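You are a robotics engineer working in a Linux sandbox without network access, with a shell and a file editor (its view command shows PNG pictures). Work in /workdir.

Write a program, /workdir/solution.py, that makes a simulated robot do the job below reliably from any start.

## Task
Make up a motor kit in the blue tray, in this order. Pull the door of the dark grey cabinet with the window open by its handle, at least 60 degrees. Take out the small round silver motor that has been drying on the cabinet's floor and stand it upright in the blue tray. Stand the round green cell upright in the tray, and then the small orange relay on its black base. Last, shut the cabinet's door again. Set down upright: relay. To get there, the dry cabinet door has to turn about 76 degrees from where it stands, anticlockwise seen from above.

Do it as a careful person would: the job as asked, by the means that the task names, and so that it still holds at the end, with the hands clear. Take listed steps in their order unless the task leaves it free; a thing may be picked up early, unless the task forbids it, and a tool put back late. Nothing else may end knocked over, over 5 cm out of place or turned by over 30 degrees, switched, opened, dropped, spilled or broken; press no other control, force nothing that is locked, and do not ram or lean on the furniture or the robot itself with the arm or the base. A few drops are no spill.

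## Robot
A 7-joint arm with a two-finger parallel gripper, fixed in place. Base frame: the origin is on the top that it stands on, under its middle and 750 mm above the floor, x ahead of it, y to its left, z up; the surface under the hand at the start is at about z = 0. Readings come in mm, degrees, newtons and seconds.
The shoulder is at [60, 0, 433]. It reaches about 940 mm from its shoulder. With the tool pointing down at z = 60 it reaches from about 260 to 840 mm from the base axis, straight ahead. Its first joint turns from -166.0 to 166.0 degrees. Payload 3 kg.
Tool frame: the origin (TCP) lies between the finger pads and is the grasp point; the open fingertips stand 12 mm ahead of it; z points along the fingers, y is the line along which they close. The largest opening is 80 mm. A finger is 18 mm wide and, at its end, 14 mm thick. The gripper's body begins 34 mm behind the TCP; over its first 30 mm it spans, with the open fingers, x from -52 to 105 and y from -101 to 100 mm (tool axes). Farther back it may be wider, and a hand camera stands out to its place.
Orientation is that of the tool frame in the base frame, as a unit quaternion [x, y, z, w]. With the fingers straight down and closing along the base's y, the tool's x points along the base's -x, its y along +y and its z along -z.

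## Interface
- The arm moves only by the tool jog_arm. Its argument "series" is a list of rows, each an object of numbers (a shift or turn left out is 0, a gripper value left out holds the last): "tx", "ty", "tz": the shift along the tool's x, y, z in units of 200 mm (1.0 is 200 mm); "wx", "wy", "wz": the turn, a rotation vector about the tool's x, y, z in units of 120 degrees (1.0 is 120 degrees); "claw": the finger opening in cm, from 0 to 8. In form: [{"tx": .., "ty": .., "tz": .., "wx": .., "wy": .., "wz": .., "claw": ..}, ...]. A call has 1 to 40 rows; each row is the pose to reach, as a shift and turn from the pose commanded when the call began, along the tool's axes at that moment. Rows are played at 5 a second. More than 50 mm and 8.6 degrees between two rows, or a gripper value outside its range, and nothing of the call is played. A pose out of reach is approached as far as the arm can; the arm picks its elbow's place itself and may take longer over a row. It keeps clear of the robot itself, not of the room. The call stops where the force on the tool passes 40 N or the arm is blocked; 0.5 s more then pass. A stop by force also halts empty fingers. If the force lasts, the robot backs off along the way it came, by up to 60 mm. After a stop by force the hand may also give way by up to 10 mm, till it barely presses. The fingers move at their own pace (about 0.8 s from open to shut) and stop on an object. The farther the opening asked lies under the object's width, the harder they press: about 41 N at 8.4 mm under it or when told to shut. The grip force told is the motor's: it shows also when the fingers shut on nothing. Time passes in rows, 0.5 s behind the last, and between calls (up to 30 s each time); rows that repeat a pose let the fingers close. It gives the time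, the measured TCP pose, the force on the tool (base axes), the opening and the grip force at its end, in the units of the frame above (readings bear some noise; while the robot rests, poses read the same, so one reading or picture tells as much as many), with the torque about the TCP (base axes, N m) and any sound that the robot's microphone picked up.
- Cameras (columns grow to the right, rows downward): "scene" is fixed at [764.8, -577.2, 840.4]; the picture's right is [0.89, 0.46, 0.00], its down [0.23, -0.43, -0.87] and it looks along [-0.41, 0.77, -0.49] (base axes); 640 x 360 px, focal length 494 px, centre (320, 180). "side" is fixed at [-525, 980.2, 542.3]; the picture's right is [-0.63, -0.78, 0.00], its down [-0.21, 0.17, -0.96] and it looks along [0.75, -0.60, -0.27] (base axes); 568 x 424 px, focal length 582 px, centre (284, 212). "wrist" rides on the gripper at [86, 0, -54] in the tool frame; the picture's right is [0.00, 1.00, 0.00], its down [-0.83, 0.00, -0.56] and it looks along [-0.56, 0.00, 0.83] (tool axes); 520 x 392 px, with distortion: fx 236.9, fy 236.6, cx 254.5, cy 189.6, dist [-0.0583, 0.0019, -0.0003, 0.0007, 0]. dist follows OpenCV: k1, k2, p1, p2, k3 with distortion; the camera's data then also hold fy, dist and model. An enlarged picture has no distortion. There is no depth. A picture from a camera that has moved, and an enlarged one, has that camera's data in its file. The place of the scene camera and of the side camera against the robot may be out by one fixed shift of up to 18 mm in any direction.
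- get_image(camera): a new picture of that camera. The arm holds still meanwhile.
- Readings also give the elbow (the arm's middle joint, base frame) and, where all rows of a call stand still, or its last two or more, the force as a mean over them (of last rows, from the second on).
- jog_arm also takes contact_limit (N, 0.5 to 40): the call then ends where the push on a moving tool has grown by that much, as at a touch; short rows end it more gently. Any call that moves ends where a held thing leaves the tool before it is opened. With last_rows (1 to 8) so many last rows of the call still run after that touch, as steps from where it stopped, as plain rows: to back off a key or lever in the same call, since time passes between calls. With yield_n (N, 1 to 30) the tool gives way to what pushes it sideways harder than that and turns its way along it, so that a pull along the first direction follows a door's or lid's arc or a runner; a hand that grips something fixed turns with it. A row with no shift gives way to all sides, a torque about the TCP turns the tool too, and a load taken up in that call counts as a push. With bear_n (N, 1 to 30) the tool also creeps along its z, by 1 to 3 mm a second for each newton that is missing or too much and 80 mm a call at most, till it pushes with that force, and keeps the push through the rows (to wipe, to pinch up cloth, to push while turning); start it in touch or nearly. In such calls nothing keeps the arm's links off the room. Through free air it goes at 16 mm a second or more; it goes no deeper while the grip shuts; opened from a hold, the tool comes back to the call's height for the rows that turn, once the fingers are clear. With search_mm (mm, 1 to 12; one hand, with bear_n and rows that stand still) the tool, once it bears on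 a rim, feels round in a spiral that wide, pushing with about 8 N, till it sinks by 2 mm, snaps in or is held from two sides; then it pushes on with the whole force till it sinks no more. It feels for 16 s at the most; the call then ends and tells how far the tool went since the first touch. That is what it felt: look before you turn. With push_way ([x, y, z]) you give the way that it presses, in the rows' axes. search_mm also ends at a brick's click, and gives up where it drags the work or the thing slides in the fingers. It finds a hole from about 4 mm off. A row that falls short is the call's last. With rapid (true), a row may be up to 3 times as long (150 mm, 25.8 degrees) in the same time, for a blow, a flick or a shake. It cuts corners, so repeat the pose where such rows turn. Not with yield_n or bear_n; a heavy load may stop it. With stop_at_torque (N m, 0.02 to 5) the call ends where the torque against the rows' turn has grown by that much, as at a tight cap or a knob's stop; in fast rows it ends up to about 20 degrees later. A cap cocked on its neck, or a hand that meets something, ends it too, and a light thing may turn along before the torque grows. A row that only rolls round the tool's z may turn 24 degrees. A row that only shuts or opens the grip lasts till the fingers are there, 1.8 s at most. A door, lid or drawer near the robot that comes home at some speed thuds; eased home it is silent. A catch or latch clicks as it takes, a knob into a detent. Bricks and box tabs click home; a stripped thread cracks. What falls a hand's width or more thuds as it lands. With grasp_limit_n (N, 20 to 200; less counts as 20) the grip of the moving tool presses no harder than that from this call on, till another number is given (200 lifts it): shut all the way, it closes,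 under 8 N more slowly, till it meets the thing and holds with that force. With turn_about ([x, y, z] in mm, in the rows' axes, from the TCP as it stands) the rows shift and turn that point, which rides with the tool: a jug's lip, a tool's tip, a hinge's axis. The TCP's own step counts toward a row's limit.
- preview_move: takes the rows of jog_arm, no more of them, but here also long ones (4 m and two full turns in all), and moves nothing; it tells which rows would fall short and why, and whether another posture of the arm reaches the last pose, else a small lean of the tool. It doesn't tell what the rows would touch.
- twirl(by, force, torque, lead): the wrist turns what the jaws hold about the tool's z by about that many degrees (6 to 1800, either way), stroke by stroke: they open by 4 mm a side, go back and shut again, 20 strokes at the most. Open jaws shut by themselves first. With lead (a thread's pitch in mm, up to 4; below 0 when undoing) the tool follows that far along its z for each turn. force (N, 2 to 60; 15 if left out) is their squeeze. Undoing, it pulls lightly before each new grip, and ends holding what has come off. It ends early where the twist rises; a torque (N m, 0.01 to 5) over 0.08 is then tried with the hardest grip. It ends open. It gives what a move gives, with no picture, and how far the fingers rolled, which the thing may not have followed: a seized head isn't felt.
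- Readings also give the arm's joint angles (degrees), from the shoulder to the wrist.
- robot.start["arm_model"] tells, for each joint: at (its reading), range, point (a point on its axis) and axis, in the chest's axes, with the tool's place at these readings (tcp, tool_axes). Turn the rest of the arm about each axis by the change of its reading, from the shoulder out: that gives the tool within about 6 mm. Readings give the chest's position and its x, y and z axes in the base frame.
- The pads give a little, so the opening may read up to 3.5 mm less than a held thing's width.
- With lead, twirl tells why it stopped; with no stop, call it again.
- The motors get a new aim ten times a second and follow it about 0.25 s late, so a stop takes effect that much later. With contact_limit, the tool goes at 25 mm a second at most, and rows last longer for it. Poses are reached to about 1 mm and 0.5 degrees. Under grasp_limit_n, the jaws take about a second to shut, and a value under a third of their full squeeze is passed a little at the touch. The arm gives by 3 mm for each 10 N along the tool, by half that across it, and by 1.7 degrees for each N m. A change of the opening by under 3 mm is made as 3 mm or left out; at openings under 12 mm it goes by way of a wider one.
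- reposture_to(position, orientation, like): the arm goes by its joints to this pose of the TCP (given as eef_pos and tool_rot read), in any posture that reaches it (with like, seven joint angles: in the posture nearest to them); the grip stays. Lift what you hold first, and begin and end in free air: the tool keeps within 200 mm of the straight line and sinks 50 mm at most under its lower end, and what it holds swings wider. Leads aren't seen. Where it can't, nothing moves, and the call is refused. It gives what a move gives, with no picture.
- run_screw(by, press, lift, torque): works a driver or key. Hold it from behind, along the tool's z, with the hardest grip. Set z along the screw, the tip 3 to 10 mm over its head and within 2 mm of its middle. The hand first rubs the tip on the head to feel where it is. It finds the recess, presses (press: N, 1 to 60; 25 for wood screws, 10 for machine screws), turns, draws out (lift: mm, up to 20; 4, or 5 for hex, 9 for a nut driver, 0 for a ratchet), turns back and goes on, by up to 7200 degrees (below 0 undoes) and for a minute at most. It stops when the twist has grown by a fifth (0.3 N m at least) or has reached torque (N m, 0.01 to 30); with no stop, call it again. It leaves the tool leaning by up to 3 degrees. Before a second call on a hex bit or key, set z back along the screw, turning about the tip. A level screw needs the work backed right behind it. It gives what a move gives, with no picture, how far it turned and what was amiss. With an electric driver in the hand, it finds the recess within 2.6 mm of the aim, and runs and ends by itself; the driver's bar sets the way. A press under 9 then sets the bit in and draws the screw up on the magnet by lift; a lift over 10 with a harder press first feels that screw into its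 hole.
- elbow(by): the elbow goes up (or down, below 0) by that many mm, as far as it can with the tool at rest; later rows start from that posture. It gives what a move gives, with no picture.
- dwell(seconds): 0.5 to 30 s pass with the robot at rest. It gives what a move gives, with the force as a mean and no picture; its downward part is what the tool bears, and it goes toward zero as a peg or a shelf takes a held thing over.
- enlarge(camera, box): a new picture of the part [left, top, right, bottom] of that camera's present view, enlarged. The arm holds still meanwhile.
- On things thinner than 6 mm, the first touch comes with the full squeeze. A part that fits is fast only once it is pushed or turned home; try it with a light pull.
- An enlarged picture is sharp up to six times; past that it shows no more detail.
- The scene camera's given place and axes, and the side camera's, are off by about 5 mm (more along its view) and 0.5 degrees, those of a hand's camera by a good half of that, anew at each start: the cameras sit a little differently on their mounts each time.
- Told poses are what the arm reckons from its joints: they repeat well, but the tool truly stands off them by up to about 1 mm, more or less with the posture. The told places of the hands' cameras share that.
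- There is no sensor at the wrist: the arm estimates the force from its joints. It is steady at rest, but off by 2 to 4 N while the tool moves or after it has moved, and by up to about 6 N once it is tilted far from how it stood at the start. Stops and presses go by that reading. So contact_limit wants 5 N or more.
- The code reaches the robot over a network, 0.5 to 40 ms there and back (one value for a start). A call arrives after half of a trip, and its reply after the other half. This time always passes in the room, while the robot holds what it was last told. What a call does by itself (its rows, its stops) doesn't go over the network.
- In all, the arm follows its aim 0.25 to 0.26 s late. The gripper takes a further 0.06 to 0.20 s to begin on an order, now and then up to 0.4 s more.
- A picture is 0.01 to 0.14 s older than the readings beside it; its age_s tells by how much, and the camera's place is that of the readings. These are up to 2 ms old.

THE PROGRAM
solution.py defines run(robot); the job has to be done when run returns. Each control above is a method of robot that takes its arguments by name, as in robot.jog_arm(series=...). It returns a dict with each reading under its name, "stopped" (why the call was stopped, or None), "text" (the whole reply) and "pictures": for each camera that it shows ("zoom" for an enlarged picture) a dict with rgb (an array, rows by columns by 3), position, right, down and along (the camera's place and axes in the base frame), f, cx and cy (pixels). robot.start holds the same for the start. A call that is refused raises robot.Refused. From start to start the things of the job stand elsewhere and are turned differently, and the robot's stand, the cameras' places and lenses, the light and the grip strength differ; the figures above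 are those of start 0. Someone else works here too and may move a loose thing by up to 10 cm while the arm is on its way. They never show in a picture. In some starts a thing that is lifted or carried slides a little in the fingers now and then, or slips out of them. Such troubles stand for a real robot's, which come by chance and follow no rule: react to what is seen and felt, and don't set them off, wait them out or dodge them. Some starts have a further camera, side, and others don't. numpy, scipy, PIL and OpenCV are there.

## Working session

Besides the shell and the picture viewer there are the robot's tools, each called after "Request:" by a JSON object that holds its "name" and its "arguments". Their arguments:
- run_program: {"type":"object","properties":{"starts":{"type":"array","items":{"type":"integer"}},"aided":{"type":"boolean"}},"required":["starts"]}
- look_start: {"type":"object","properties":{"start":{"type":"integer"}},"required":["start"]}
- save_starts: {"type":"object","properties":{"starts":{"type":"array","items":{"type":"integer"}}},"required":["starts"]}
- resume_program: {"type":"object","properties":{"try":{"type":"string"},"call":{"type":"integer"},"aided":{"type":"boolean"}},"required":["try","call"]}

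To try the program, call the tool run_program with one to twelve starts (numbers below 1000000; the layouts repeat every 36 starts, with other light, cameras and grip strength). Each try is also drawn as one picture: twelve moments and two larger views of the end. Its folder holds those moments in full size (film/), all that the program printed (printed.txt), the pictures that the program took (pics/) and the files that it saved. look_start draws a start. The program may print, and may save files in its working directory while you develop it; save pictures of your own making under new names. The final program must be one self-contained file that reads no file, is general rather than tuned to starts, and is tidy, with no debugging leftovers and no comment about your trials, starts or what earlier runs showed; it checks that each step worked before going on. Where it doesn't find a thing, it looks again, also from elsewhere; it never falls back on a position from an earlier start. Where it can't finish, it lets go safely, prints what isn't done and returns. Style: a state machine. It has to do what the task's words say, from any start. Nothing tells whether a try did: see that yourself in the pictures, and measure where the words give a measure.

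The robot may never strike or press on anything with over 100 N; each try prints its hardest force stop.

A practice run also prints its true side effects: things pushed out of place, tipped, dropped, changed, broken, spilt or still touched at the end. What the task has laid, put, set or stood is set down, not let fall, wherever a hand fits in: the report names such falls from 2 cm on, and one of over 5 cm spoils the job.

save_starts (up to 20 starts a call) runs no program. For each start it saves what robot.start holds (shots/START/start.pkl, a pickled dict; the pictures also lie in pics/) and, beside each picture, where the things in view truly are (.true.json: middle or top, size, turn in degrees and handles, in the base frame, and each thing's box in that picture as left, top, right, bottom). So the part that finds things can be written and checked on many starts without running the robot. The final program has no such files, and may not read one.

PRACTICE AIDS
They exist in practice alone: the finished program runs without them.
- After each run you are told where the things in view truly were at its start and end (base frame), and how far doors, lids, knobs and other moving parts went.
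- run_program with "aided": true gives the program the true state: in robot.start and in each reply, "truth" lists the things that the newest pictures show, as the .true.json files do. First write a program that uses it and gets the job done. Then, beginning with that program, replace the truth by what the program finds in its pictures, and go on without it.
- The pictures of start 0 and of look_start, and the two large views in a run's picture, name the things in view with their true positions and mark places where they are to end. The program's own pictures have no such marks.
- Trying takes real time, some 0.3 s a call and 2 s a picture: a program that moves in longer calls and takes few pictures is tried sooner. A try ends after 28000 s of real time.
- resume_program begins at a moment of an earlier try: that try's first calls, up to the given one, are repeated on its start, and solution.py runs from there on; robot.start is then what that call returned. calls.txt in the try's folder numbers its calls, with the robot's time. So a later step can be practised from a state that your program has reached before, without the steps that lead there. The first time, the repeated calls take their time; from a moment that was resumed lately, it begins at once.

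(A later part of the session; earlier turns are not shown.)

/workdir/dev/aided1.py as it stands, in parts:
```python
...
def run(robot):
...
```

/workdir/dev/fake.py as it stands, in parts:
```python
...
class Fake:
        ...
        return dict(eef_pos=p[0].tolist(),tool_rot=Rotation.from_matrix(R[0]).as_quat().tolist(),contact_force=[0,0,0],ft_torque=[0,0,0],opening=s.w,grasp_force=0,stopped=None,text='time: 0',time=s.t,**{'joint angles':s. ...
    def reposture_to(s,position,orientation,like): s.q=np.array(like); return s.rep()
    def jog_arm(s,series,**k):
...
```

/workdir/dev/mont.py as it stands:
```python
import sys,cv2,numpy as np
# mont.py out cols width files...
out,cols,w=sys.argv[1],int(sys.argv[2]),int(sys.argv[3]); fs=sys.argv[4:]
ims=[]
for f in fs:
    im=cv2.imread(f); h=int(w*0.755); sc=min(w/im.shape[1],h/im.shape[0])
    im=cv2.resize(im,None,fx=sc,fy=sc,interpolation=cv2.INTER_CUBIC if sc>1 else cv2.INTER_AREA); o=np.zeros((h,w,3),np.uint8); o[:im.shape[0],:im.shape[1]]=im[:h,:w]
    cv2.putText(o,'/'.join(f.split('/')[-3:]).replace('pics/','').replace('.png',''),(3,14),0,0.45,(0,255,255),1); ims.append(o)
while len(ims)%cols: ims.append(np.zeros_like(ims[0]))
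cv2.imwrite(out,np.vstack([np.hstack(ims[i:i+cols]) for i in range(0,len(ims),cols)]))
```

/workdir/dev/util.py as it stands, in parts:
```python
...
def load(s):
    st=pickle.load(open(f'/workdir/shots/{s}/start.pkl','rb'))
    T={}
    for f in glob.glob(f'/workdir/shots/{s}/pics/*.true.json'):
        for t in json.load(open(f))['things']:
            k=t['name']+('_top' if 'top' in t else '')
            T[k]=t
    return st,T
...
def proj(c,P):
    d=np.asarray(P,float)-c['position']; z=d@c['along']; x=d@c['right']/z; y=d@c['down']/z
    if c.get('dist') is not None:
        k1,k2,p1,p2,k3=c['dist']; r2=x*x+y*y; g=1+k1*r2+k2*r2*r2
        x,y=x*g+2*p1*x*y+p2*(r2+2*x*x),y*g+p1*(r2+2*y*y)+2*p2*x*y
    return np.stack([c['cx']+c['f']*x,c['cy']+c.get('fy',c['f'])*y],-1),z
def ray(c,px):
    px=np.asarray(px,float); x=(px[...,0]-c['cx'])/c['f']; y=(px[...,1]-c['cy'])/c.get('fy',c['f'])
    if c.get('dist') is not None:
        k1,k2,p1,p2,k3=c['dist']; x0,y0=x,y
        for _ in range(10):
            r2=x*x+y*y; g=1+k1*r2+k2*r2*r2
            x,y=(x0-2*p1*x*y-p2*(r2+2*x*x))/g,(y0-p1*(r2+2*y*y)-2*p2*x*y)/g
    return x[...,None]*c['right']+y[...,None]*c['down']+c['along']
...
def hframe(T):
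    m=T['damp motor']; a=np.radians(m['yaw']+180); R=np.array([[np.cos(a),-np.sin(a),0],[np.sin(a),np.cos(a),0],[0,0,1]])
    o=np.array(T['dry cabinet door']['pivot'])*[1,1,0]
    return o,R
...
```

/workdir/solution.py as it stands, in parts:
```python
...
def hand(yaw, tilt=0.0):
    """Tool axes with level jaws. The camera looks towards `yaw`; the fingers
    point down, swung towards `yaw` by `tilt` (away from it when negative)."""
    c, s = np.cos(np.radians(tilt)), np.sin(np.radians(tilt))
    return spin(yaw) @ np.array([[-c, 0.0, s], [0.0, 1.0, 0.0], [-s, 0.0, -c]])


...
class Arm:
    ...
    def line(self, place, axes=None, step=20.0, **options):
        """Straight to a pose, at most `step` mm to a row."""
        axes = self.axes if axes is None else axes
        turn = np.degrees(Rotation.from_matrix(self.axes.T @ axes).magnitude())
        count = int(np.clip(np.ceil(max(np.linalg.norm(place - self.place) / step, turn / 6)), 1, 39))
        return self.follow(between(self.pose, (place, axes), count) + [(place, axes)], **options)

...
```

```bash
cd /workdir; cut -c1-190 runs/006_start1/printed.txt | sed -n '1,200p' | grep -v ' repo ' | sed -n '12,75p' | sed "s/'name': //; s/'size': \[[^]]*\], //; s/'mean force: //" | cut -c1-170; P=runs/006_start1/pics; ls $P | grep png | tr '\n' ' '
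```

```text
17 jog_ 28.3 [366.3 111.  269.8] [  35.   -1.  -30.  148.   30.   71. -156.] F [3.4, 2.4, -14.5] T [0.18, -0.01, 0.1] w 9.9 38.2   
18 jog_ 30.8 [366.5 110.9 268.7] [  35.   -1.  -30.  148.   30.   71. -157.] F [0.8, -0.4, -0.6] T [-0.12, 0.04, 0.06] w 31.9 0.1  [[0.2, -0.31, -1.57]'] 
19 jog_ 32.5 [390.8  89.6 305.1] [  32.   -3.  -32.  143.   26.   78. -154.] F [1.5, 0.2, -3.9] T [0.02, 0.24, 0.0] w 31.9 0.0   
75.9
route cost 1.8 0
26 jog_ 44.8 [444.3 444.7 230.9] [ 51.  20.  -3. 133.  -5.   6.   9.] F [1.6, -1.0, -0.5] T [0.18, 0.01, -0.03] w 56.8 0.0  [[1.49, -0.82, -0.45]'] 
route cost 14.2 32
damp motor (np.int64(45), 30)
moved [0. 0.]
30 jog_ 49.2 [501.6 502.3 123.6] [ 53.  46.  -5. 115.  -5. -10.  11.] F [0.3, -1.2, -0.3] T [0.04, -0.03, 0.02] w 56.8 0.0   
32 jog_ 50.6 [501.6 502.3 123.6] [ 53.  46.  -5. 115.  -5. -10.  11.] F [0.3, -1.2, -0.4] T [0.03, -0.04, 0.03] w 26.6 37.9  [[0.27, -1.18, -0.36]'] 
33 jog_ 51.9 [501.8 502.  136.5] [ 52.  44.  -5. 116.  -6. -10.  10.] F [2.4, -1.2, -2.5] T [0.15, 0.08, 0.13] w 26.6 37.5   
34 jog_ 53.8 [441.8 442.4 135.6] [ 57.  37.  -8. 133.  -4. -20.  11.] F [1.8, 0.1, -1.8] T [0.01, -0.05, 0.1] w 26.6 37.9   
{'damp motor', 'centre': [442.0, 442.0, 137.0], 'yaw': -135.0, 'tilt': 0, 'foot_top_z': [112.0, 161.0]}
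route cost 9.4 31
(0, np.int64(105))
{'damp motor', 'centre': [333.0, 443.0, 90.0], 'yaw': -41.0, 'tilt': 0, 'foot_top_z': [65.0, 114.0]}
39 jog_ 61.0 [332.9 442.6  35.5] [  51.   45.    3.  119.   66.   30. -147.] F [1.5, 0.1, -2.1] T [-0.11, 0.17, 0.25] w 26.6 38.0   
40 jog_ 63.5 [334.  443.4  26.5] [  52.   47.    2.  118.   67.   31. -148.] F [0.7, -1.2, -0.4] T [0.16, -0.16, -0.14] w 26.6 38.4 stopped in row 9: the force on the too
41 jog_ 64.6 [334.  443.3  26.4] [  52.   47.    2.  118.   67.   31. -148.] F [0.7, -0.9, -0.8] T [0.17, -0.15, -0.14] w 40.6 0.0  [[0.71, -0.91, -0.76]'] 
42 jog_ 66.5 [351.6 426.4  70.9] [  51.   39.    0.  122.   63.   34. -146.] F [-0.1, -0.9, -2.8] T [0.21, -0.06, -0.2] w 40.6 0.1   
{'damp motor', 'centre': [334.0, 443.0, 28.0], 'yaw': -41.0, 'tilt': 0, 'foot_top_z': [3.0, 52.0]}
route cost 4.6 2
48 jog_ 73.7 [207.9 267.  122.7] [ 62.  16.  -2. 155.   8.  33.   1.] F [0.5, 0.9, -2.5] T [-0.11, 0.01, -0.16] w 55.6 0.1  [[0.51, 0.93, -2.51]'] 
route cost 4.2 56
cell with a tab (np.int64(90), -10)
moved [0. 0.]
51 jog_ 78.3 [194.7 248.7  33.2] [ 70.  36. -15. 156. -50.  -5.  17.] F [-0.2, 0.4, -0.3] T [-0.04, 0.0, -0.09] w 55.6 0.1   
53 jog_ 79.7 [194.7 249.2  33.3] [ 69.  36. -14. 156. -50.  -4.  17.] F [-0.3, -0.5, -1.4] T [0.03, -0.04, -0.17] w 26.0 37.4  [[-0.35, -0.47, -0.52]'] 
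54 jog_ 80.8 [194.9 250.5  45. ] [ 68.  33. -13. 157. -50.  -1.  16.] F [-0.3, -0.1, -2.7] T [0.01, -0.04, -0.11] w 26.0 38.1   
55 jog_ 82.3 [195.3 258.8  98.7] [ 54.  19.   1. 162. -42.   9.   7.] F [-0.1, 0.8, -2.2] T [-0.01, -0.08, 0.03] w 26.0 37.6   
{'cell with a tab', 'centre': [195.0, 259.0, 91.0], 'yaw': 77.0, 'tilt': 0, 'foot_top_z': [66.0, 116.0]}
route cost 1.0 11
(-44, np.int64(165))
{'cell with a tab', 'centre': [296.0, 419.0, 90.0], 'yaw': -174.0, 'tilt': 0, 'foot_top_z': [65.0, 115.0]}
59 jog_ 87.2 [296.4 419.2  43.6] [ 59.  41.  -5. 129. -66.   3. -78.] F [0.9, -0.3, 0.9] T [0.04, -0.07, -0.02] w 26.0 38.5   
60 jog_ 89.4 [296.3 420.4  36.5] [ 59.  43.  -6. 128. -67.   2. -77.] F [0.3, -0.1, 0.5] T [-0.15, 0.04, -0.1] w 26.0 38.1 stopped in row 8: the force on the tool changed
61 jog_ 90.5 [296.3 420.4  36.4] [ 59.  43.  -6. 128. -67.   2. -77.] F [0.5, 0.1, 0.0] T [-0.15, 0.02, -0.1] w 40.0 0.0  [[0.55, 0.06, 0.08]'] 
62 jog_ 92.2 [288.4 416.2  85.1] [ 54.  34.   0. 135. -63.   7. -83.] F [1.1, 0.0, -1.6] T [0.03, 0.07, -0.09] w 40.0 0.1   
{'cell with a tab', 'centre': [296.0, 419.0, 28.0], 'yaw': -173.0, 'tilt': 0, 'foot_top_z': [3.0, 53.0]}
route cost 1.2 0
67 jog_ 97.1 [230.9 336.9 124.4] [ 59.  18.   3. 152.   1.  18.   6.] F [1.0, 1.1, 0.0] T [-0.11, -0.02, -0.3] w 51.9 0.1  [[1.03, 1.13, 0.0]'] 
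route cost 2.5 9
open relay (np.float64(78.0), 0)
moved [0. 0.]
70 jog_ 100.6 [235.9 343.2  17.9] [ 63.  41.  -1. 147.  -3.  -8. -12.] F [0.9, -0.9, 0.3] T [0.0, 0.03, -0.12] w 51.9 0.2   
72 jog_ 102.0 [235.9 343.2  18. ] [ 63.  41.  -1. 147.  -3.  -8. -12.] F [0.9, -1.0, 0.3] T [0.0, 0.03, -0.12] w 15.4 37.9  [[0.87, -0.91, 0.31]'] 
73 jog_ 103.3 [235.1 344.4  30. ] [ 63.  39.  -1. 148.  -4.  -7. -12.] F [0.2, -1.1, -2.2] T [-0.02, -0.22, -0.16] w 14.6 37.8   
74 jog_ 104.8 [236.7 343.5  85.1] [ 63.  27.  -0. 153.  -4.   0. -12.] F [0.0, -0.3, -3.4] T [-0.14, 0.08, -0.05] w 14.6 38.3   
{'open relay', 'centre': [237.0, 345.0, 72.0], 'yaw': -102.0, 'tilt': 0, 'foot_top_z': [58.0, 85.0]}
route cost 6.4 1
(44, np.int64(15))
{'open relay', 'centre': [371.0, 469.0, 69.0], 'yaw': -131.0, 'tilt': 0, 'foot_top_z': [56.0, 82.0]}
79 jog_ 109.2 [369.4 468.9  29.8] [ 56.  48.   0. 116.  -1.  16.   8.] F [-0.3, -0.5, -0.1] T [0.04, -0.09, 0.08] w 14.6 37.7   
80 jog_ 110.4 [369.6 469.3  29.8] [ 56.  48.   0. 116.  -1.  16.   8.] F [-1.1, -0.8, 0.3] T [0.1, -0.17, 0.12] w 14.6 38.0 stopped in row 3: the force on the tool change
81 jog_ 111.7 [369.5 469.3  29.7] [ 56.  48.   0. 116.  -1.  16.   8.] F [-0.8, -0.7, -0.5] T [0.1, -0.15, 0.12] w 35.6 0.0  [[-0.83, -0.66, -0.42]'] 
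82 jog_ 113.5 [369.4 468.5  70.5] [ 56.  42.   1. 120.  -1.  19.   8.] F [0.0, 0.5, -3.6] T [-0.25, 0.0, -0.05] w 35.6 0.1   
{'open relay', 'centre': [371.0, 470.0, 16.0], 'yaw': -131.0, 'tilt': 0, 'foot_top_z': [3.0, 29.0]}
route cost 0.5 0
86 jog_ 115.8 [320.4 426.8 161. ] [ 55.  24.   3. 130.  -1.  35.   6.] F [1.1, 1.0, -1.7] T [-0.1, 0.29, -0.16] w 31.5 0.0  [[1.09, 1.18, -1.67]'] 
route cost 9.0 8
(45, 20, 20)
92 jog_ 129.1 [366.6 110.4 271.1] [  25.   -1.  -20.  148.   30.   72. -156.] F [1.5, -1.3, -1.5] T [0.11, 0.1, 0.0] w 31.5 0.0   
93 jog_ 130.4 [366.8 110.7 270.5] [  25.   -1.  -20.  148.   30.   72. -157.] F [3.8, 0.4, -1.5] T [0.05, 0.06, -0.01] w 9.9 38.3  [[2.63, -0.33, -1.28]'] 
000_scene.png 000_side.png 000_wrist.png 003_wrist.png 006_wrist.png 012_wrist.png 025_wrist.png 032_wrist.png 036_wrist.png 039_wrist.png 043_wrist.png 047_wrist.png 053_wrist.png 058_wrist.png 062_wrist.png 064_wrist.png 069_wrist.png 071_wrist.png 077_wrist.png 081_wrist.png 084_wrist.png 086_wrist.png 091_wrist.png 095_wrist.png 101_wrist.png 103_wrist.png 110_wrist.png 123_wrist.png 126_wrist.png 
```

```bash
cd /workdir; P=runs/006_start1/pics; python3 dev/mont.py dev/a.png 4 480 $(ls $P/*wrist.png | tail -n +2 | head -24)
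```

```text
(no output)
```

View /workdir/dev/a.png

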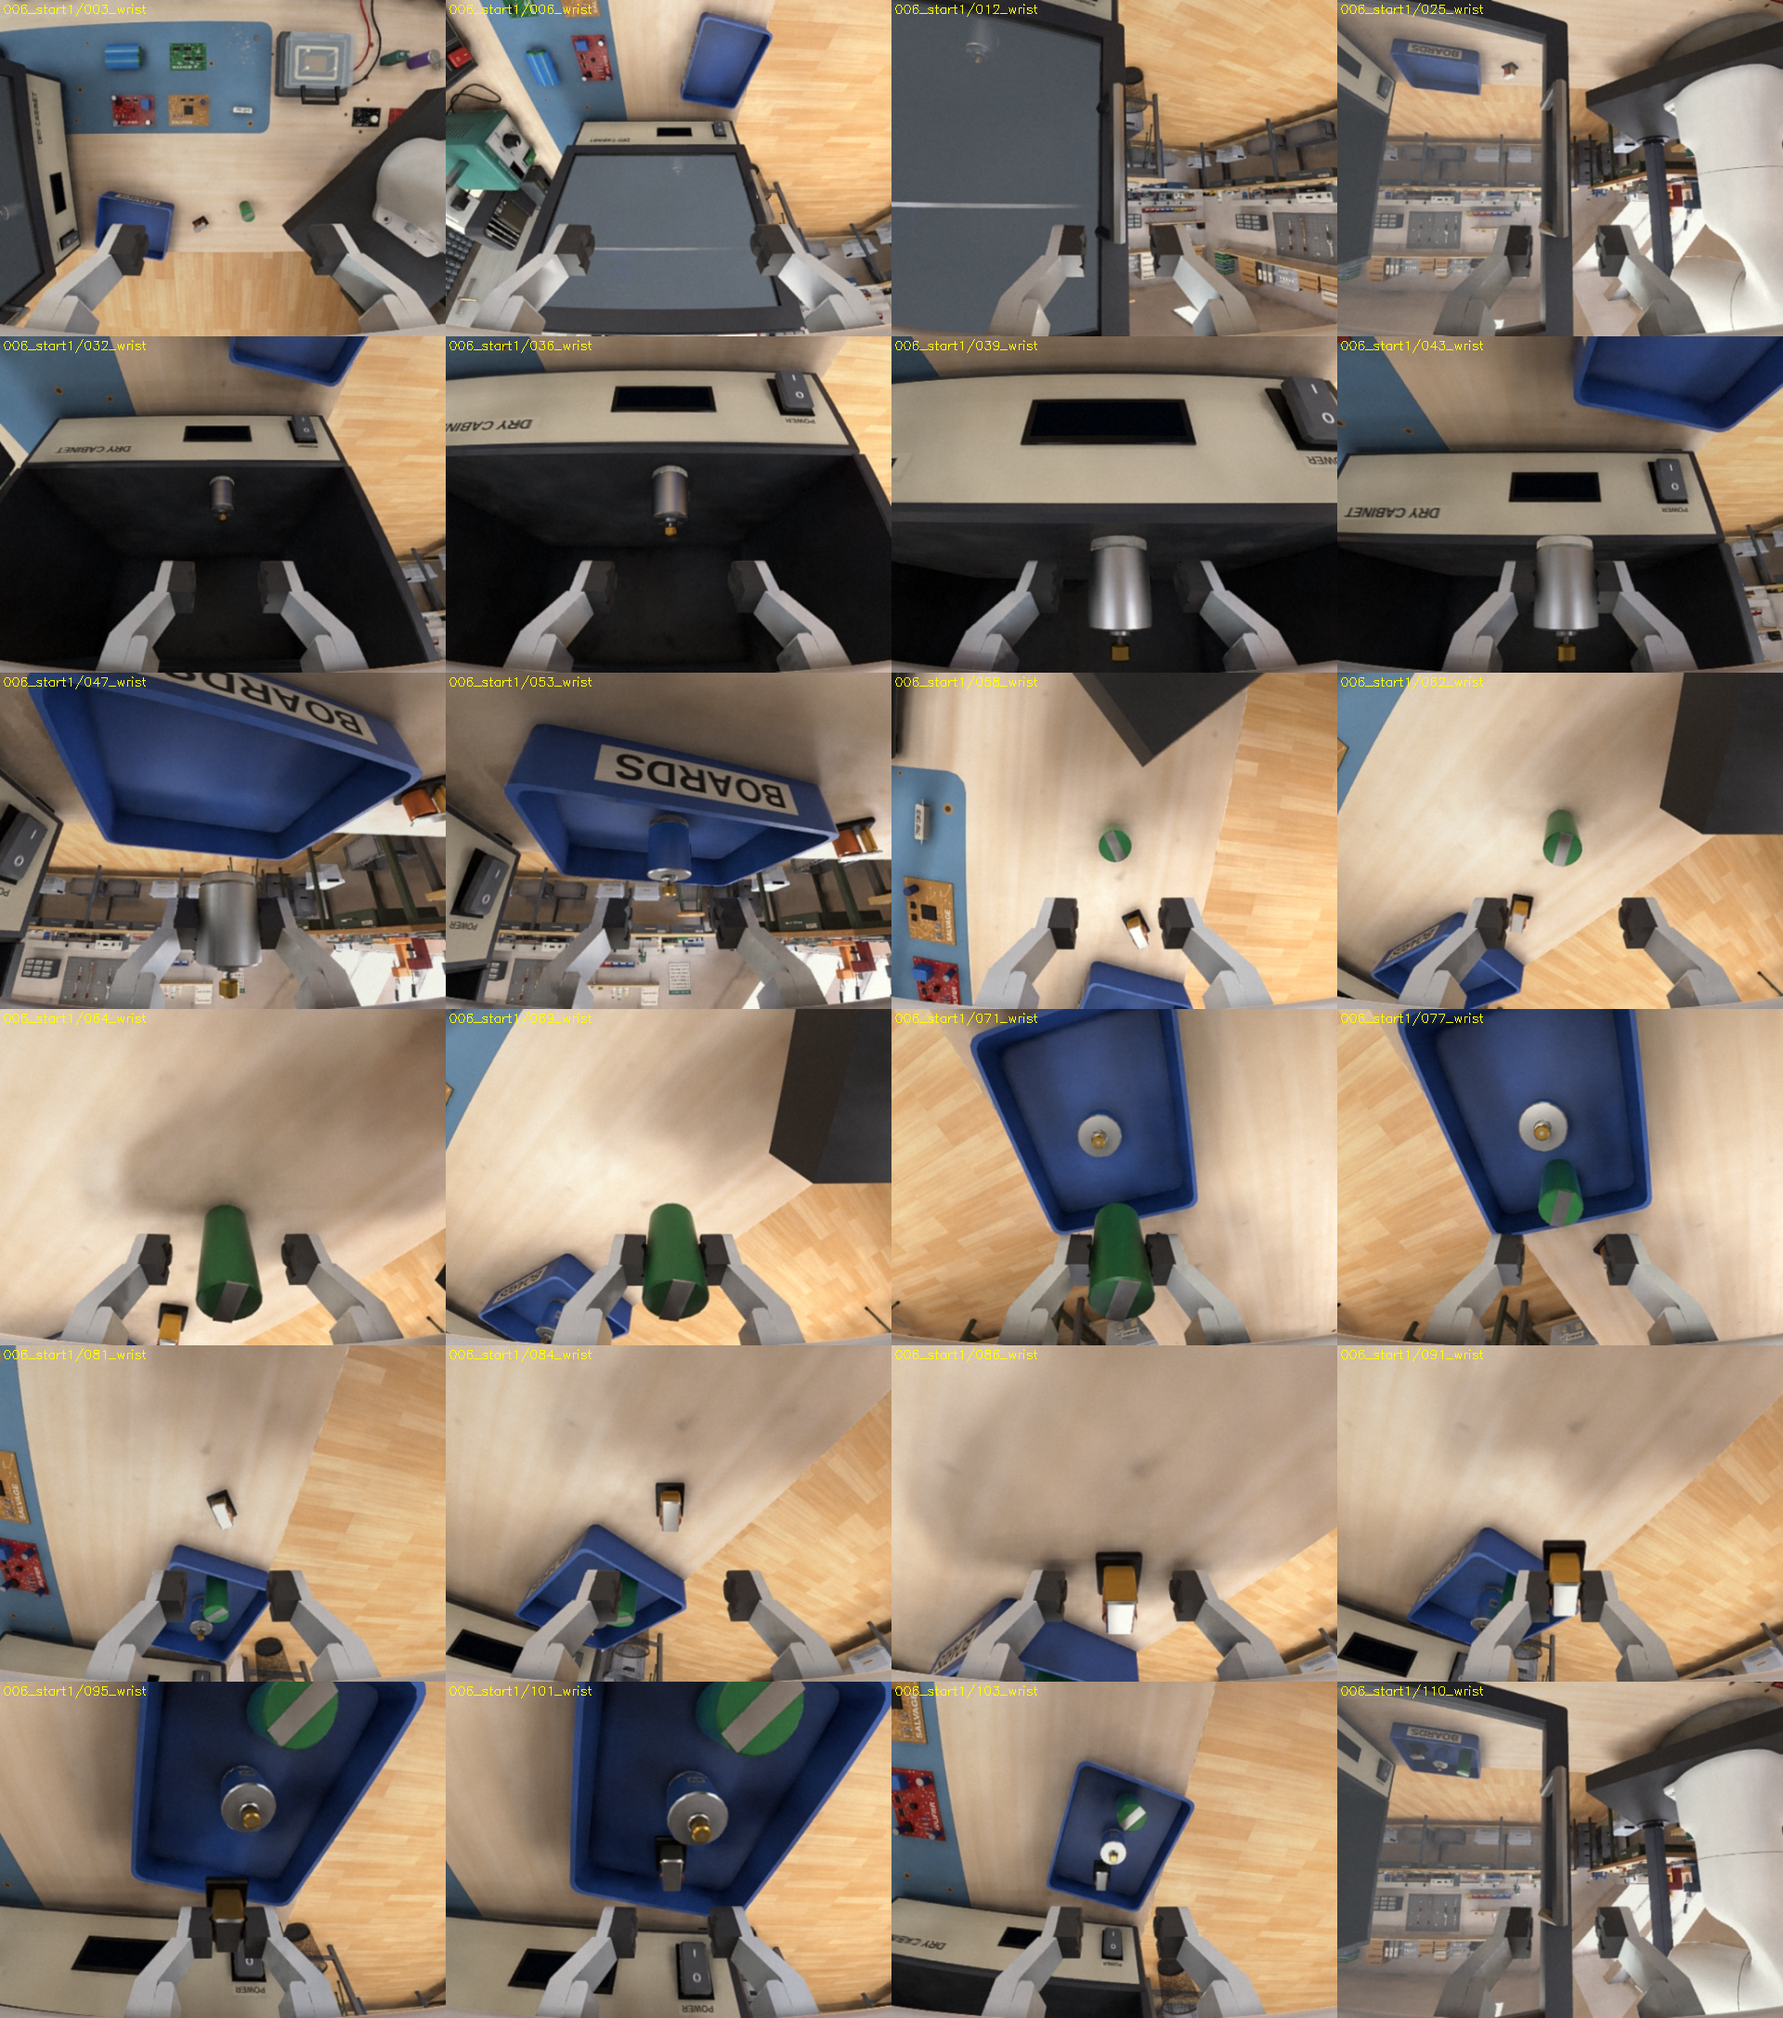

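```bash
cd /workdir
cat > dev/ov.py <<'E'
import sys; sys.path.insert(0,'dev')
from util import *
D=pickle.load(open('runs/006_start1/data.pkl','rb')); st,T=load(1); o,R=hframe(T)
def face(c,u0,u1,v0,v1,z0,z1,sc=2.0,plane='u',at=0):
    A,B=np.meshgrid(np.arange(v1,v0,-1/sc),np.arange(z1,z0,-1/sc))
    P=np.stack([np.full_like(A,at),A,B],-1)@R.T+o
    px,z=proj(c,P); im=cv2.remap(c['rgb'][:,:,::-1],(px[...,0]-.5).astype('f4'),(px[...,1]-.5).astype('f4'),cv2.INTER_CUBIC)
    im=(255*(im/255.)**0.6).astype(np.uint8)
    for v in range(0,361,20): 
        x=int((v1-v)*sc); cv2.line(im,(x,0),(x,6),(0,255,0)); cv2.line(im,(x,im.shape[0]-6),(x,im.shape[0]),(0,255,0)); cv2.putText(im,str(v),(x-10,18),0,0.35,(0,255,0))
    for zz in range(0,int(z1),20):
        y=int((z1-zz)*sc); cv2.line(im,(0,y),(6,y),(0,255,0)); cv2.putText(im,str(zz),(8,y+4),0,0.35,(0,255,0))
    return im
print([d[0] for d in D])
a=face(D[1][1],0,0,-30,390,-20,420,at=-8); b=np.vstack([face(D[4][1],0,0,-30,390,-20,130,at=9),face(D[5][1],0,0,-30,390,-20,130,at=9),face(D[1][1],0,0,-30,390,-20,120,at=9)])
cv2.imwrite('dev/a.png',np.hstack([a,b]))
# shelf edge: intersect planes through the bright line in two views
for i,pts in [(1,[(680-452,252)]),(2,[(1000-904,207)])]:
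    c=D[i][1]; px=np.array(pts)*520/452; d=ray(c,px)[0]@R; p=(c['position']-o)@R
    print([ (u,(p+d*(u-p[0])/d[0]).round(1)[1:]) for u in (10,20,30,40,50,60)])
E
python3 dev/ov.py
```

```text
['survey', 'cabinet', 'handle', 'handle_after', 'motor', 'pre damp motor', 'at damp motor', 'held damp motor', 'over damp motor', 'placed damp motor', 'look cell with a tab', 'pre cell with a tab', 'at cell with a tab', 'held cell with a tab', 'over cell with a tab', 'placed cell with a tab', 'look open relay', 'pre open relay', 'at open relay', 'held open relay', 'over open relay', 'placed open relay', 'tray', 'handle', 'handle_after', 'cabinet']
[(10, array([209.3, 303.8])), (20, array([209.6, 300.9])), (30, array([209.8, 297.9])), (40, array([210.1, 295. ])), (50, array([210.4, 292. ])), (60, array([210.7, 289. ]))]
[(10, array([253.8, 281.8])), (20, array([251.8, 282. ])), (30, array([249.8, 282.2])), (40, array([247.8, 282.4])), (50, array([245.7, 282.6])), (60, array([243.7, 282.7]))]
```

View /workdir/dev/a.png

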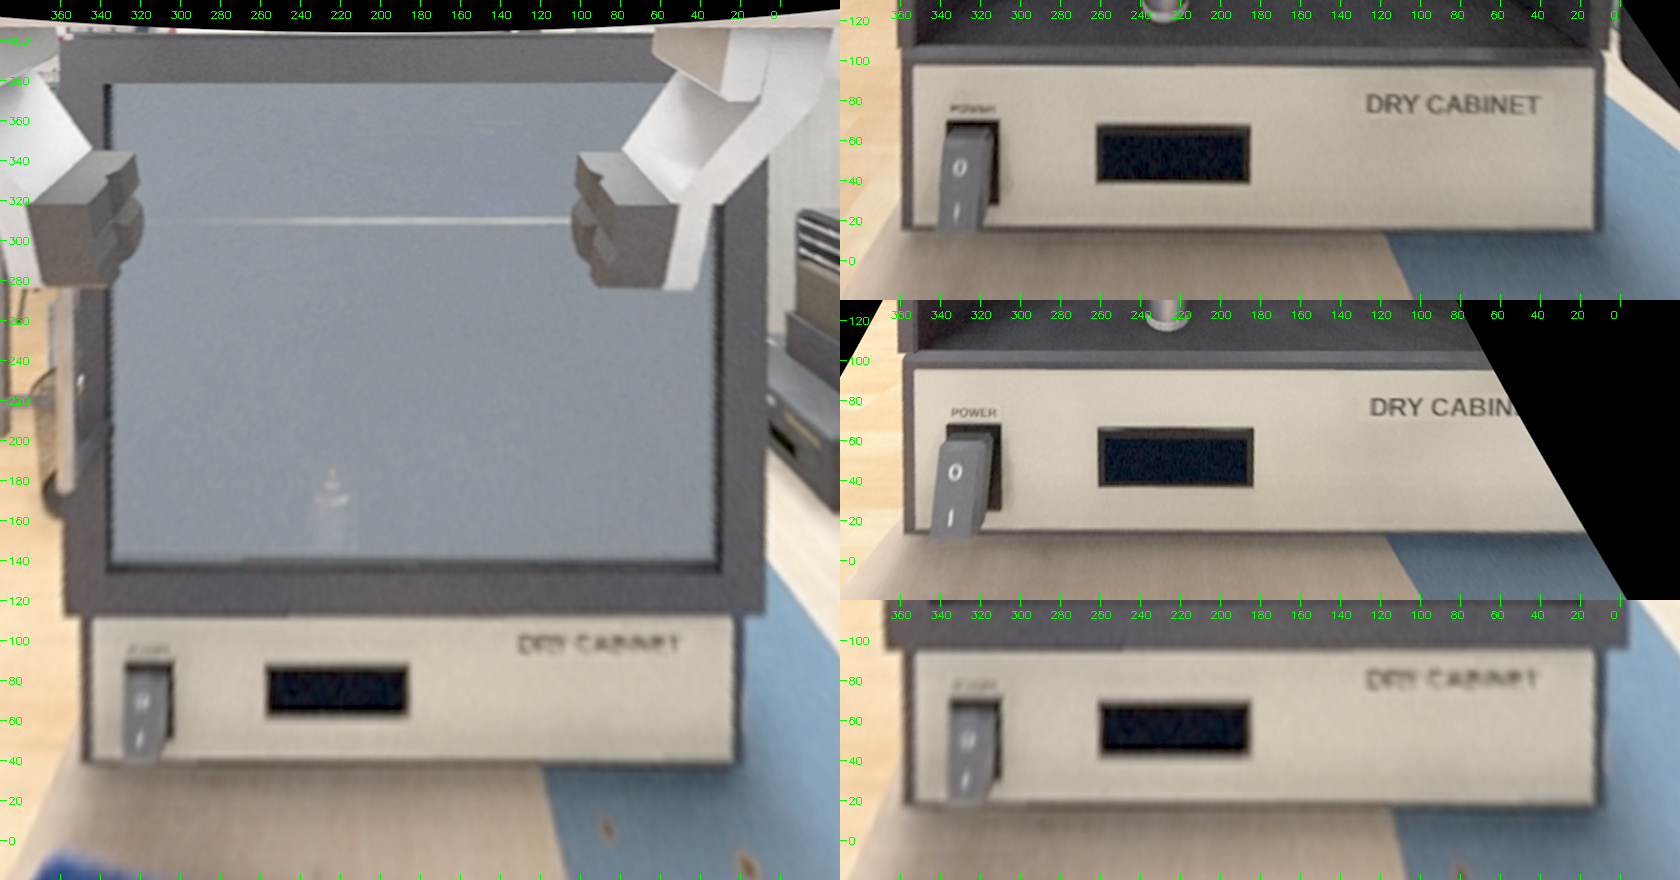

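```bash
cd /workdir && ls -R src dev | head -50 && cat src/00_head.py src/10_arm.py src/20_world.py
```

```text
dev:
a.png
aided1.py
b.png
dbg.py
doorstudy.py
fake.py
kin.py
lib0.py
mk1.py
mont.py
ov.py
sheet.py
util.py

src:
00_head.py
10_arm.py
20_world.py
30_plan.py
40_robot.py
"""Makes up a motor kit in the blue tray."""

from dataclasses import dataclass
from itertools import product

import cv2
import numpy as np
from scipy.spatial.distance import cdist
from scipy.spatial.transform import Rotation

# --------------------------------------------------------------------------
# Geometry helpers
# --------------------------------------------------------------------------

UP = np.array([0.0, 0.0, 1.0])


def spin(degrees):
    """Rotation about the vertical."""
    c, s = np.cos(np.radians(degrees)), np.sin(np.radians(degrees))
    return np.array([[c, -s, 0.0], [s, c, 0.0], [0.0, 0.0, 1.0]])


def heading(vector):
    return float(np.degrees(np.arctan2(vector[1], vector[0])))


def wrap(degrees, period=360.0):
    return (degrees + period / 2) % period - period / 2


def hand(yaw, tilt=0.0):
    """Tool axes with level jaws. The camera looks towards `yaw`; the fingers
    point down, swung towards `yaw` by `tilt` (away from it when negative)."""
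    c, s = np.cos(np.radians(tilt)), np.sin(np.radians(tilt))
    return spin(yaw) @ np.array([[-c, 0.0, s], [0.0, 1.0, 0.0], [-s, 0.0, -c]])


def chain(a, b, radius, count):
    return [(*p, radius) for p in np.linspace(a, b, count)]


# --------------------------------------------------------------------------
# The arm's kinematics and shape
# --------------------------------------------------------------------------

# Spheres (x, y, z, radius) round each link, from the shoulder, all joints at zero.
LINK_SPHERES = {
    2: chain((0, 0, 130), (0, 0, 200), 64, 2),
    3: chain((0, 0, 230), (40, 30, 285), 60, 2) + chain((82, 15, 316), (82, 55, 316), 57, 2),
    4: chain((82, -15, 316), (82, -55, 316), 57, 2) + chain((40, -30, 350), (0, 0, 410), 60, 2),
    5: chain((0, 0, 440), (0, 10, 495), 58, 2) + chain((0, 55, 545), (0, 85, 640), 40, 4)
    + chain((0, 35, 700), (0, 80, 700), 55, 2),
    6: chain((0, -5, 700), (-45, -5, 700), 50, 2) + chain((-88, 0, 665), (-88, 0, 735), 48, 3),
}
# Spheres round the hand, in the tool frame.
HAND_SPHERES = (
    [(0, 0, -135, 48), (0, 0, -110, 42), (0, -50, -125, 30), (0, -70, -122, 24), (0, 85, -100, 20)]
    + chain((0, -86, -52), (0, 86, -52), 20, 11) + chain((0, -80, -76), (0, 80, -76), 26, 7)
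    + chain((-41, -14, -62), (-41, 14, -62), 15, 2) + chain((-41, -14, -82), (-41, 14, -82), 15, 2)
    + chain((40, 0, -90), (70, 0, -74), 10, 3) + [(91, 0, -60, 21)]
)
# Spheres round one finger, y counted outwards from its pad.
FINGER_SPHERES = [(-3, 7, 5, 7.5), (3, 7, 5, 7.5), (0, 8, -6, 10), (0, 13, -18, 11), (0, 16, -30, 12)]


class Kinematics:
    """Forward and inverse kinematics for batches of postures (degrees, mm)."""

    def __init__(self, start):
        model = start["arm_model"]
        chest, axes = np.array(start["chest position"]), np.array(start["chest axes"])
        self.low, self.high = np.array(model["range"], float).T
        self.points = chest + np.array(model["point"]) @ axes
        self.axes = np.array(model["axis"]) @ axes
        self.axes /= np.linalg.norm(self.axes, axis=1, keepdims=True)
        self.tcp = chest + np.array(model["tcp"]) @ axes
        self.tool = Rotation.from_matrix((np.array(model["tool_axes"]) @ axes).T).as_matrix()
        self._rebase(-np.array(model["at"]))
        self.shoulder = self.points[0]

    def _rebase(self, change):
        """Re-express the model at zero joint readings."""
        self.cross = np.cross(np.eye(3)[None], self.axes[:, None, :])
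        turns, shifts = (part[0] for part in self._links(change[None]))
        self.points = np.einsum("jab,jb->ja", turns, self.points) + shifts
        self.axes = np.einsum("jab,jb->ja", turns, self.axes)
        self.tcp, self.tool = turns[6] @ self.tcp + shifts[6], turns[6] @ self.tool
        self.cross = np.cross(np.eye(3)[None], self.axes[:, None, :])

    def _links(self, q):
        a = np.radians(q)[:, :, None, None]
        turns = np.eye(3) + np.sin(a) * self.cross + (1 - np.cos(a)) * (self.cross @ self.cross)
        shifts = self.points - (turns @ self.points[:, :, None])[..., 0]
        for j in range(1, 7):
            shifts[:, j] = shifts[:, j - 1] + (turns[:, j - 1] @ shifts[:, j, :, None])[..., 0]
            turns[:, j] = turns[:, j - 1] @ turns[:, j]
        return turns, shifts

    def forward(self, q):
        """Tool places, tool axes and Jacobians (metres, radians)."""
        turns, shifts = self._links(np.atleast_2d(q))
        place = turns[:, 6] @ self.tcp + shifts[:, 6]
        points = (turns @ self.points[:, :, None])[..., 0] + shifts
        axes = (turns @ self.axes[:, :, None])[..., 0]
        jacobian = np.concatenate([np.cross(axes, place[:, None] - points) / 1000, axes], axis=2)
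        return place, turns[:, 6] @ self.tool, jacobian.transpose(0, 2, 1)

    def track(self, q, place, axes, rounds=3, damping=1e-5, limited=False):
        """Least joint motion to the poses, as the arm makes it; also the miss in mm."""
        q = np.array(np.atleast_2d(q), float)
        for done in range(rounds + 1):
            p, r, jacobian = self.forward(q)
            turn = Rotation.from_matrix(axes @ r.transpose(0, 2, 1)).as_rotvec()
            error = np.concatenate([(place - p) / 1000, turn], axis=1)
            if done == rounds:
                return q, np.linalg.norm(error * [1000, 1000, 1000, 200, 200, 200], axis=1)
            back = jacobian.transpose(0, 2, 1)
            step = np.degrees(back @ np.linalg.solve(jacobian @ back + damping * np.eye(6), error[..., None]))[..., 0]
            q += step / np.maximum(1, np.abs(step).max(axis=1, keepdims=True) / 25)
            if limited:
                q = np.clip(q, self.low + 2, self.high - 2)

    def margin(self, q):
        """Degrees left to the nearest joint stop."""
        return np.minimum(q - self.low, self.high - q).min(axis=-1)

    def spheres(self, q):
        """Centres and radii of the link spheres, with the tool poses."""
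        turns, shifts = self._links(np.atleast_2d(q))
        centres, radii = [], []
        for link, balls in LINK_SPHERES.items():
            balls = np.array(balls, float)
            local = balls[:, :3] + self.shoulder
            centres.append(local @ turns[:, link - 1].transpose(0, 2, 1) + shifts[:, link - 1, None])
            radii.append(balls[:, 3])
        place = turns[:, 6] @ self.tcp + shifts[:, 6]
        return np.concatenate(centres, axis=1), np.concatenate(radii), place, turns[:, 6] @ self.tool


def finger_spheres(opening):
    one = np.array(FINGER_SPHERES, float) + [0, opening / 2, 0, 0]
    return np.vstack([one, one * [1, -1, 1, 1]])
# --------------------------------------------------------------------------
# The things of the job and the room they take up
# --------------------------------------------------------------------------

# Cabinet frame: origin on the bench under the hinge, x into the cabinet, y along the shut door.
HANDLE = np.array([-40.0, 333.0, 250.0])
HANDLE_WIDTH = 12.0
CABINET_FLOOR = 100.0
TRAY_SIZE = np.array([150.0, 120.0, 30.0])
TRAY_FLOOR = 3.0


@dataclass
class Frame:
    """A place and a turn about the vertical."""
    origin: np.ndarray
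    yaw: float = 0.0

    def to_base(self, points):
        return self.origin + np.asarray(points, float) @ spin(self.yaw).T

    def to_local(self, points):
        return (np.asarray(points, float) - self.origin) @ spin(self.yaw)

    def turned(self, degrees):
        return Frame(self.origin, self.yaw + degrees)

    def box(self, low, high, rounding=0.0):
        """An obstacle: middle, half sizes, yaw and the radius of its upright edges."""
        low, high = np.array(low, float), np.array(high, float)
        return np.r_[self.to_base((low + high) / 2), (high - low) / 2, self.yaw, rounding]


BASE = Frame(np.zeros(3))
BENCH_TOP = [BASE.box((-3000, -3000, -100), (3000, 3000, 0))]
STAND = [BASE.box((-210, -140, 0), (143, 215, 101)), BASE.box((-205, 130, 100), (-135, 200, 1200), 35)]
OWN_COLUMN = [BASE.box((-95, -95, 100), (135, 95, 200), 70), BASE.box((-10, -70, 100), (130, 70, 400), 70),
              BASE.box((-55, -115, 365), (175, 115, 500), 115)]


def cabinet_boxes(cabinet):
    parts = [((8, -2, 0), (290, 358, CABINET_FLOOR)), ((10, -2, 0), (290, 14, 400)), ((10, 342, 0), (290, 358, 400)),
             ((10, -2, 384), (290, 358, 400)), ((30, -2, 276), (290, 358, 286)), ((270, -2, 0), (290, 358, 400)),
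             ((-4, 300, 25), (10, 336, 68))]
    return [cabinet.box(*part) for part in parts]


def door_boxes(door):
    return [door.box((-9, -2, CABINET_FLOOR), (10, 361, 401)), door.box((-46, 327, 188), (-34, 339, 312), 6),
            door.box((-46, 327, 188), (0, 339, 200)), door.box((-46, 327, 300), (0, 339, 312))]


def instrument_boxes(cabinet):
    """Keep-out room for the bench's instruments, which stand beyond the cabinet's hinge side."""
    return [cabinet.box((-1200, -600, 0), (300, -150, 150)), cabinet.box((-1200, -600, 0), (300, -200, 370)),
            cabinet.box((-538, -75, 0), (-404, 62, 66))]


def tray_boxes(tray):
    x, y, z = TRAY_SIZE / [2, 2, 1]
    return [tray.box((-x, -y, 0), (4 - x, y, z)), tray.box((x - 4, -y, 0), (x, y, z)),
            tray.box((-x, -y, 0), (x, 4 - y, z)), tray.box((-x, y - 4, 0), (x, y, z))]


def distance_to(boxes, points):
    """Distance from each point to the nearest of the boxes."""
    points = np.asarray(points, np.float32)
    x, y, z = points[..., 0], points[..., 1], points[..., 2]
    nearest = np.full(x.shape, 1e4, np.float32)
    for cx, cy, cz, hx, hy, hz, yaw, rounding in np.array(boxes, np.float32):
        c, s = np.cos(np.radians(yaw)), np.sin(np.radians(yaw))
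        a = np.abs((x - cx) * c + (y - cy) * s) - hx + rounding
        b = np.abs((y - cy) * c - (x - cx) * s) - hy + rounding
        flat = np.hypot(np.maximum(a, 0), np.maximum(b, 0)) + np.minimum(np.maximum(a, b), 0) - rounding
        tall = np.abs(z - cz) - hz
        solid = np.hypot(np.maximum(flat, 0), np.maximum(tall, 0)) + np.minimum(np.maximum(flat, tall), 0)
        nearest = np.minimum(nearest, solid)
    return nearest
```

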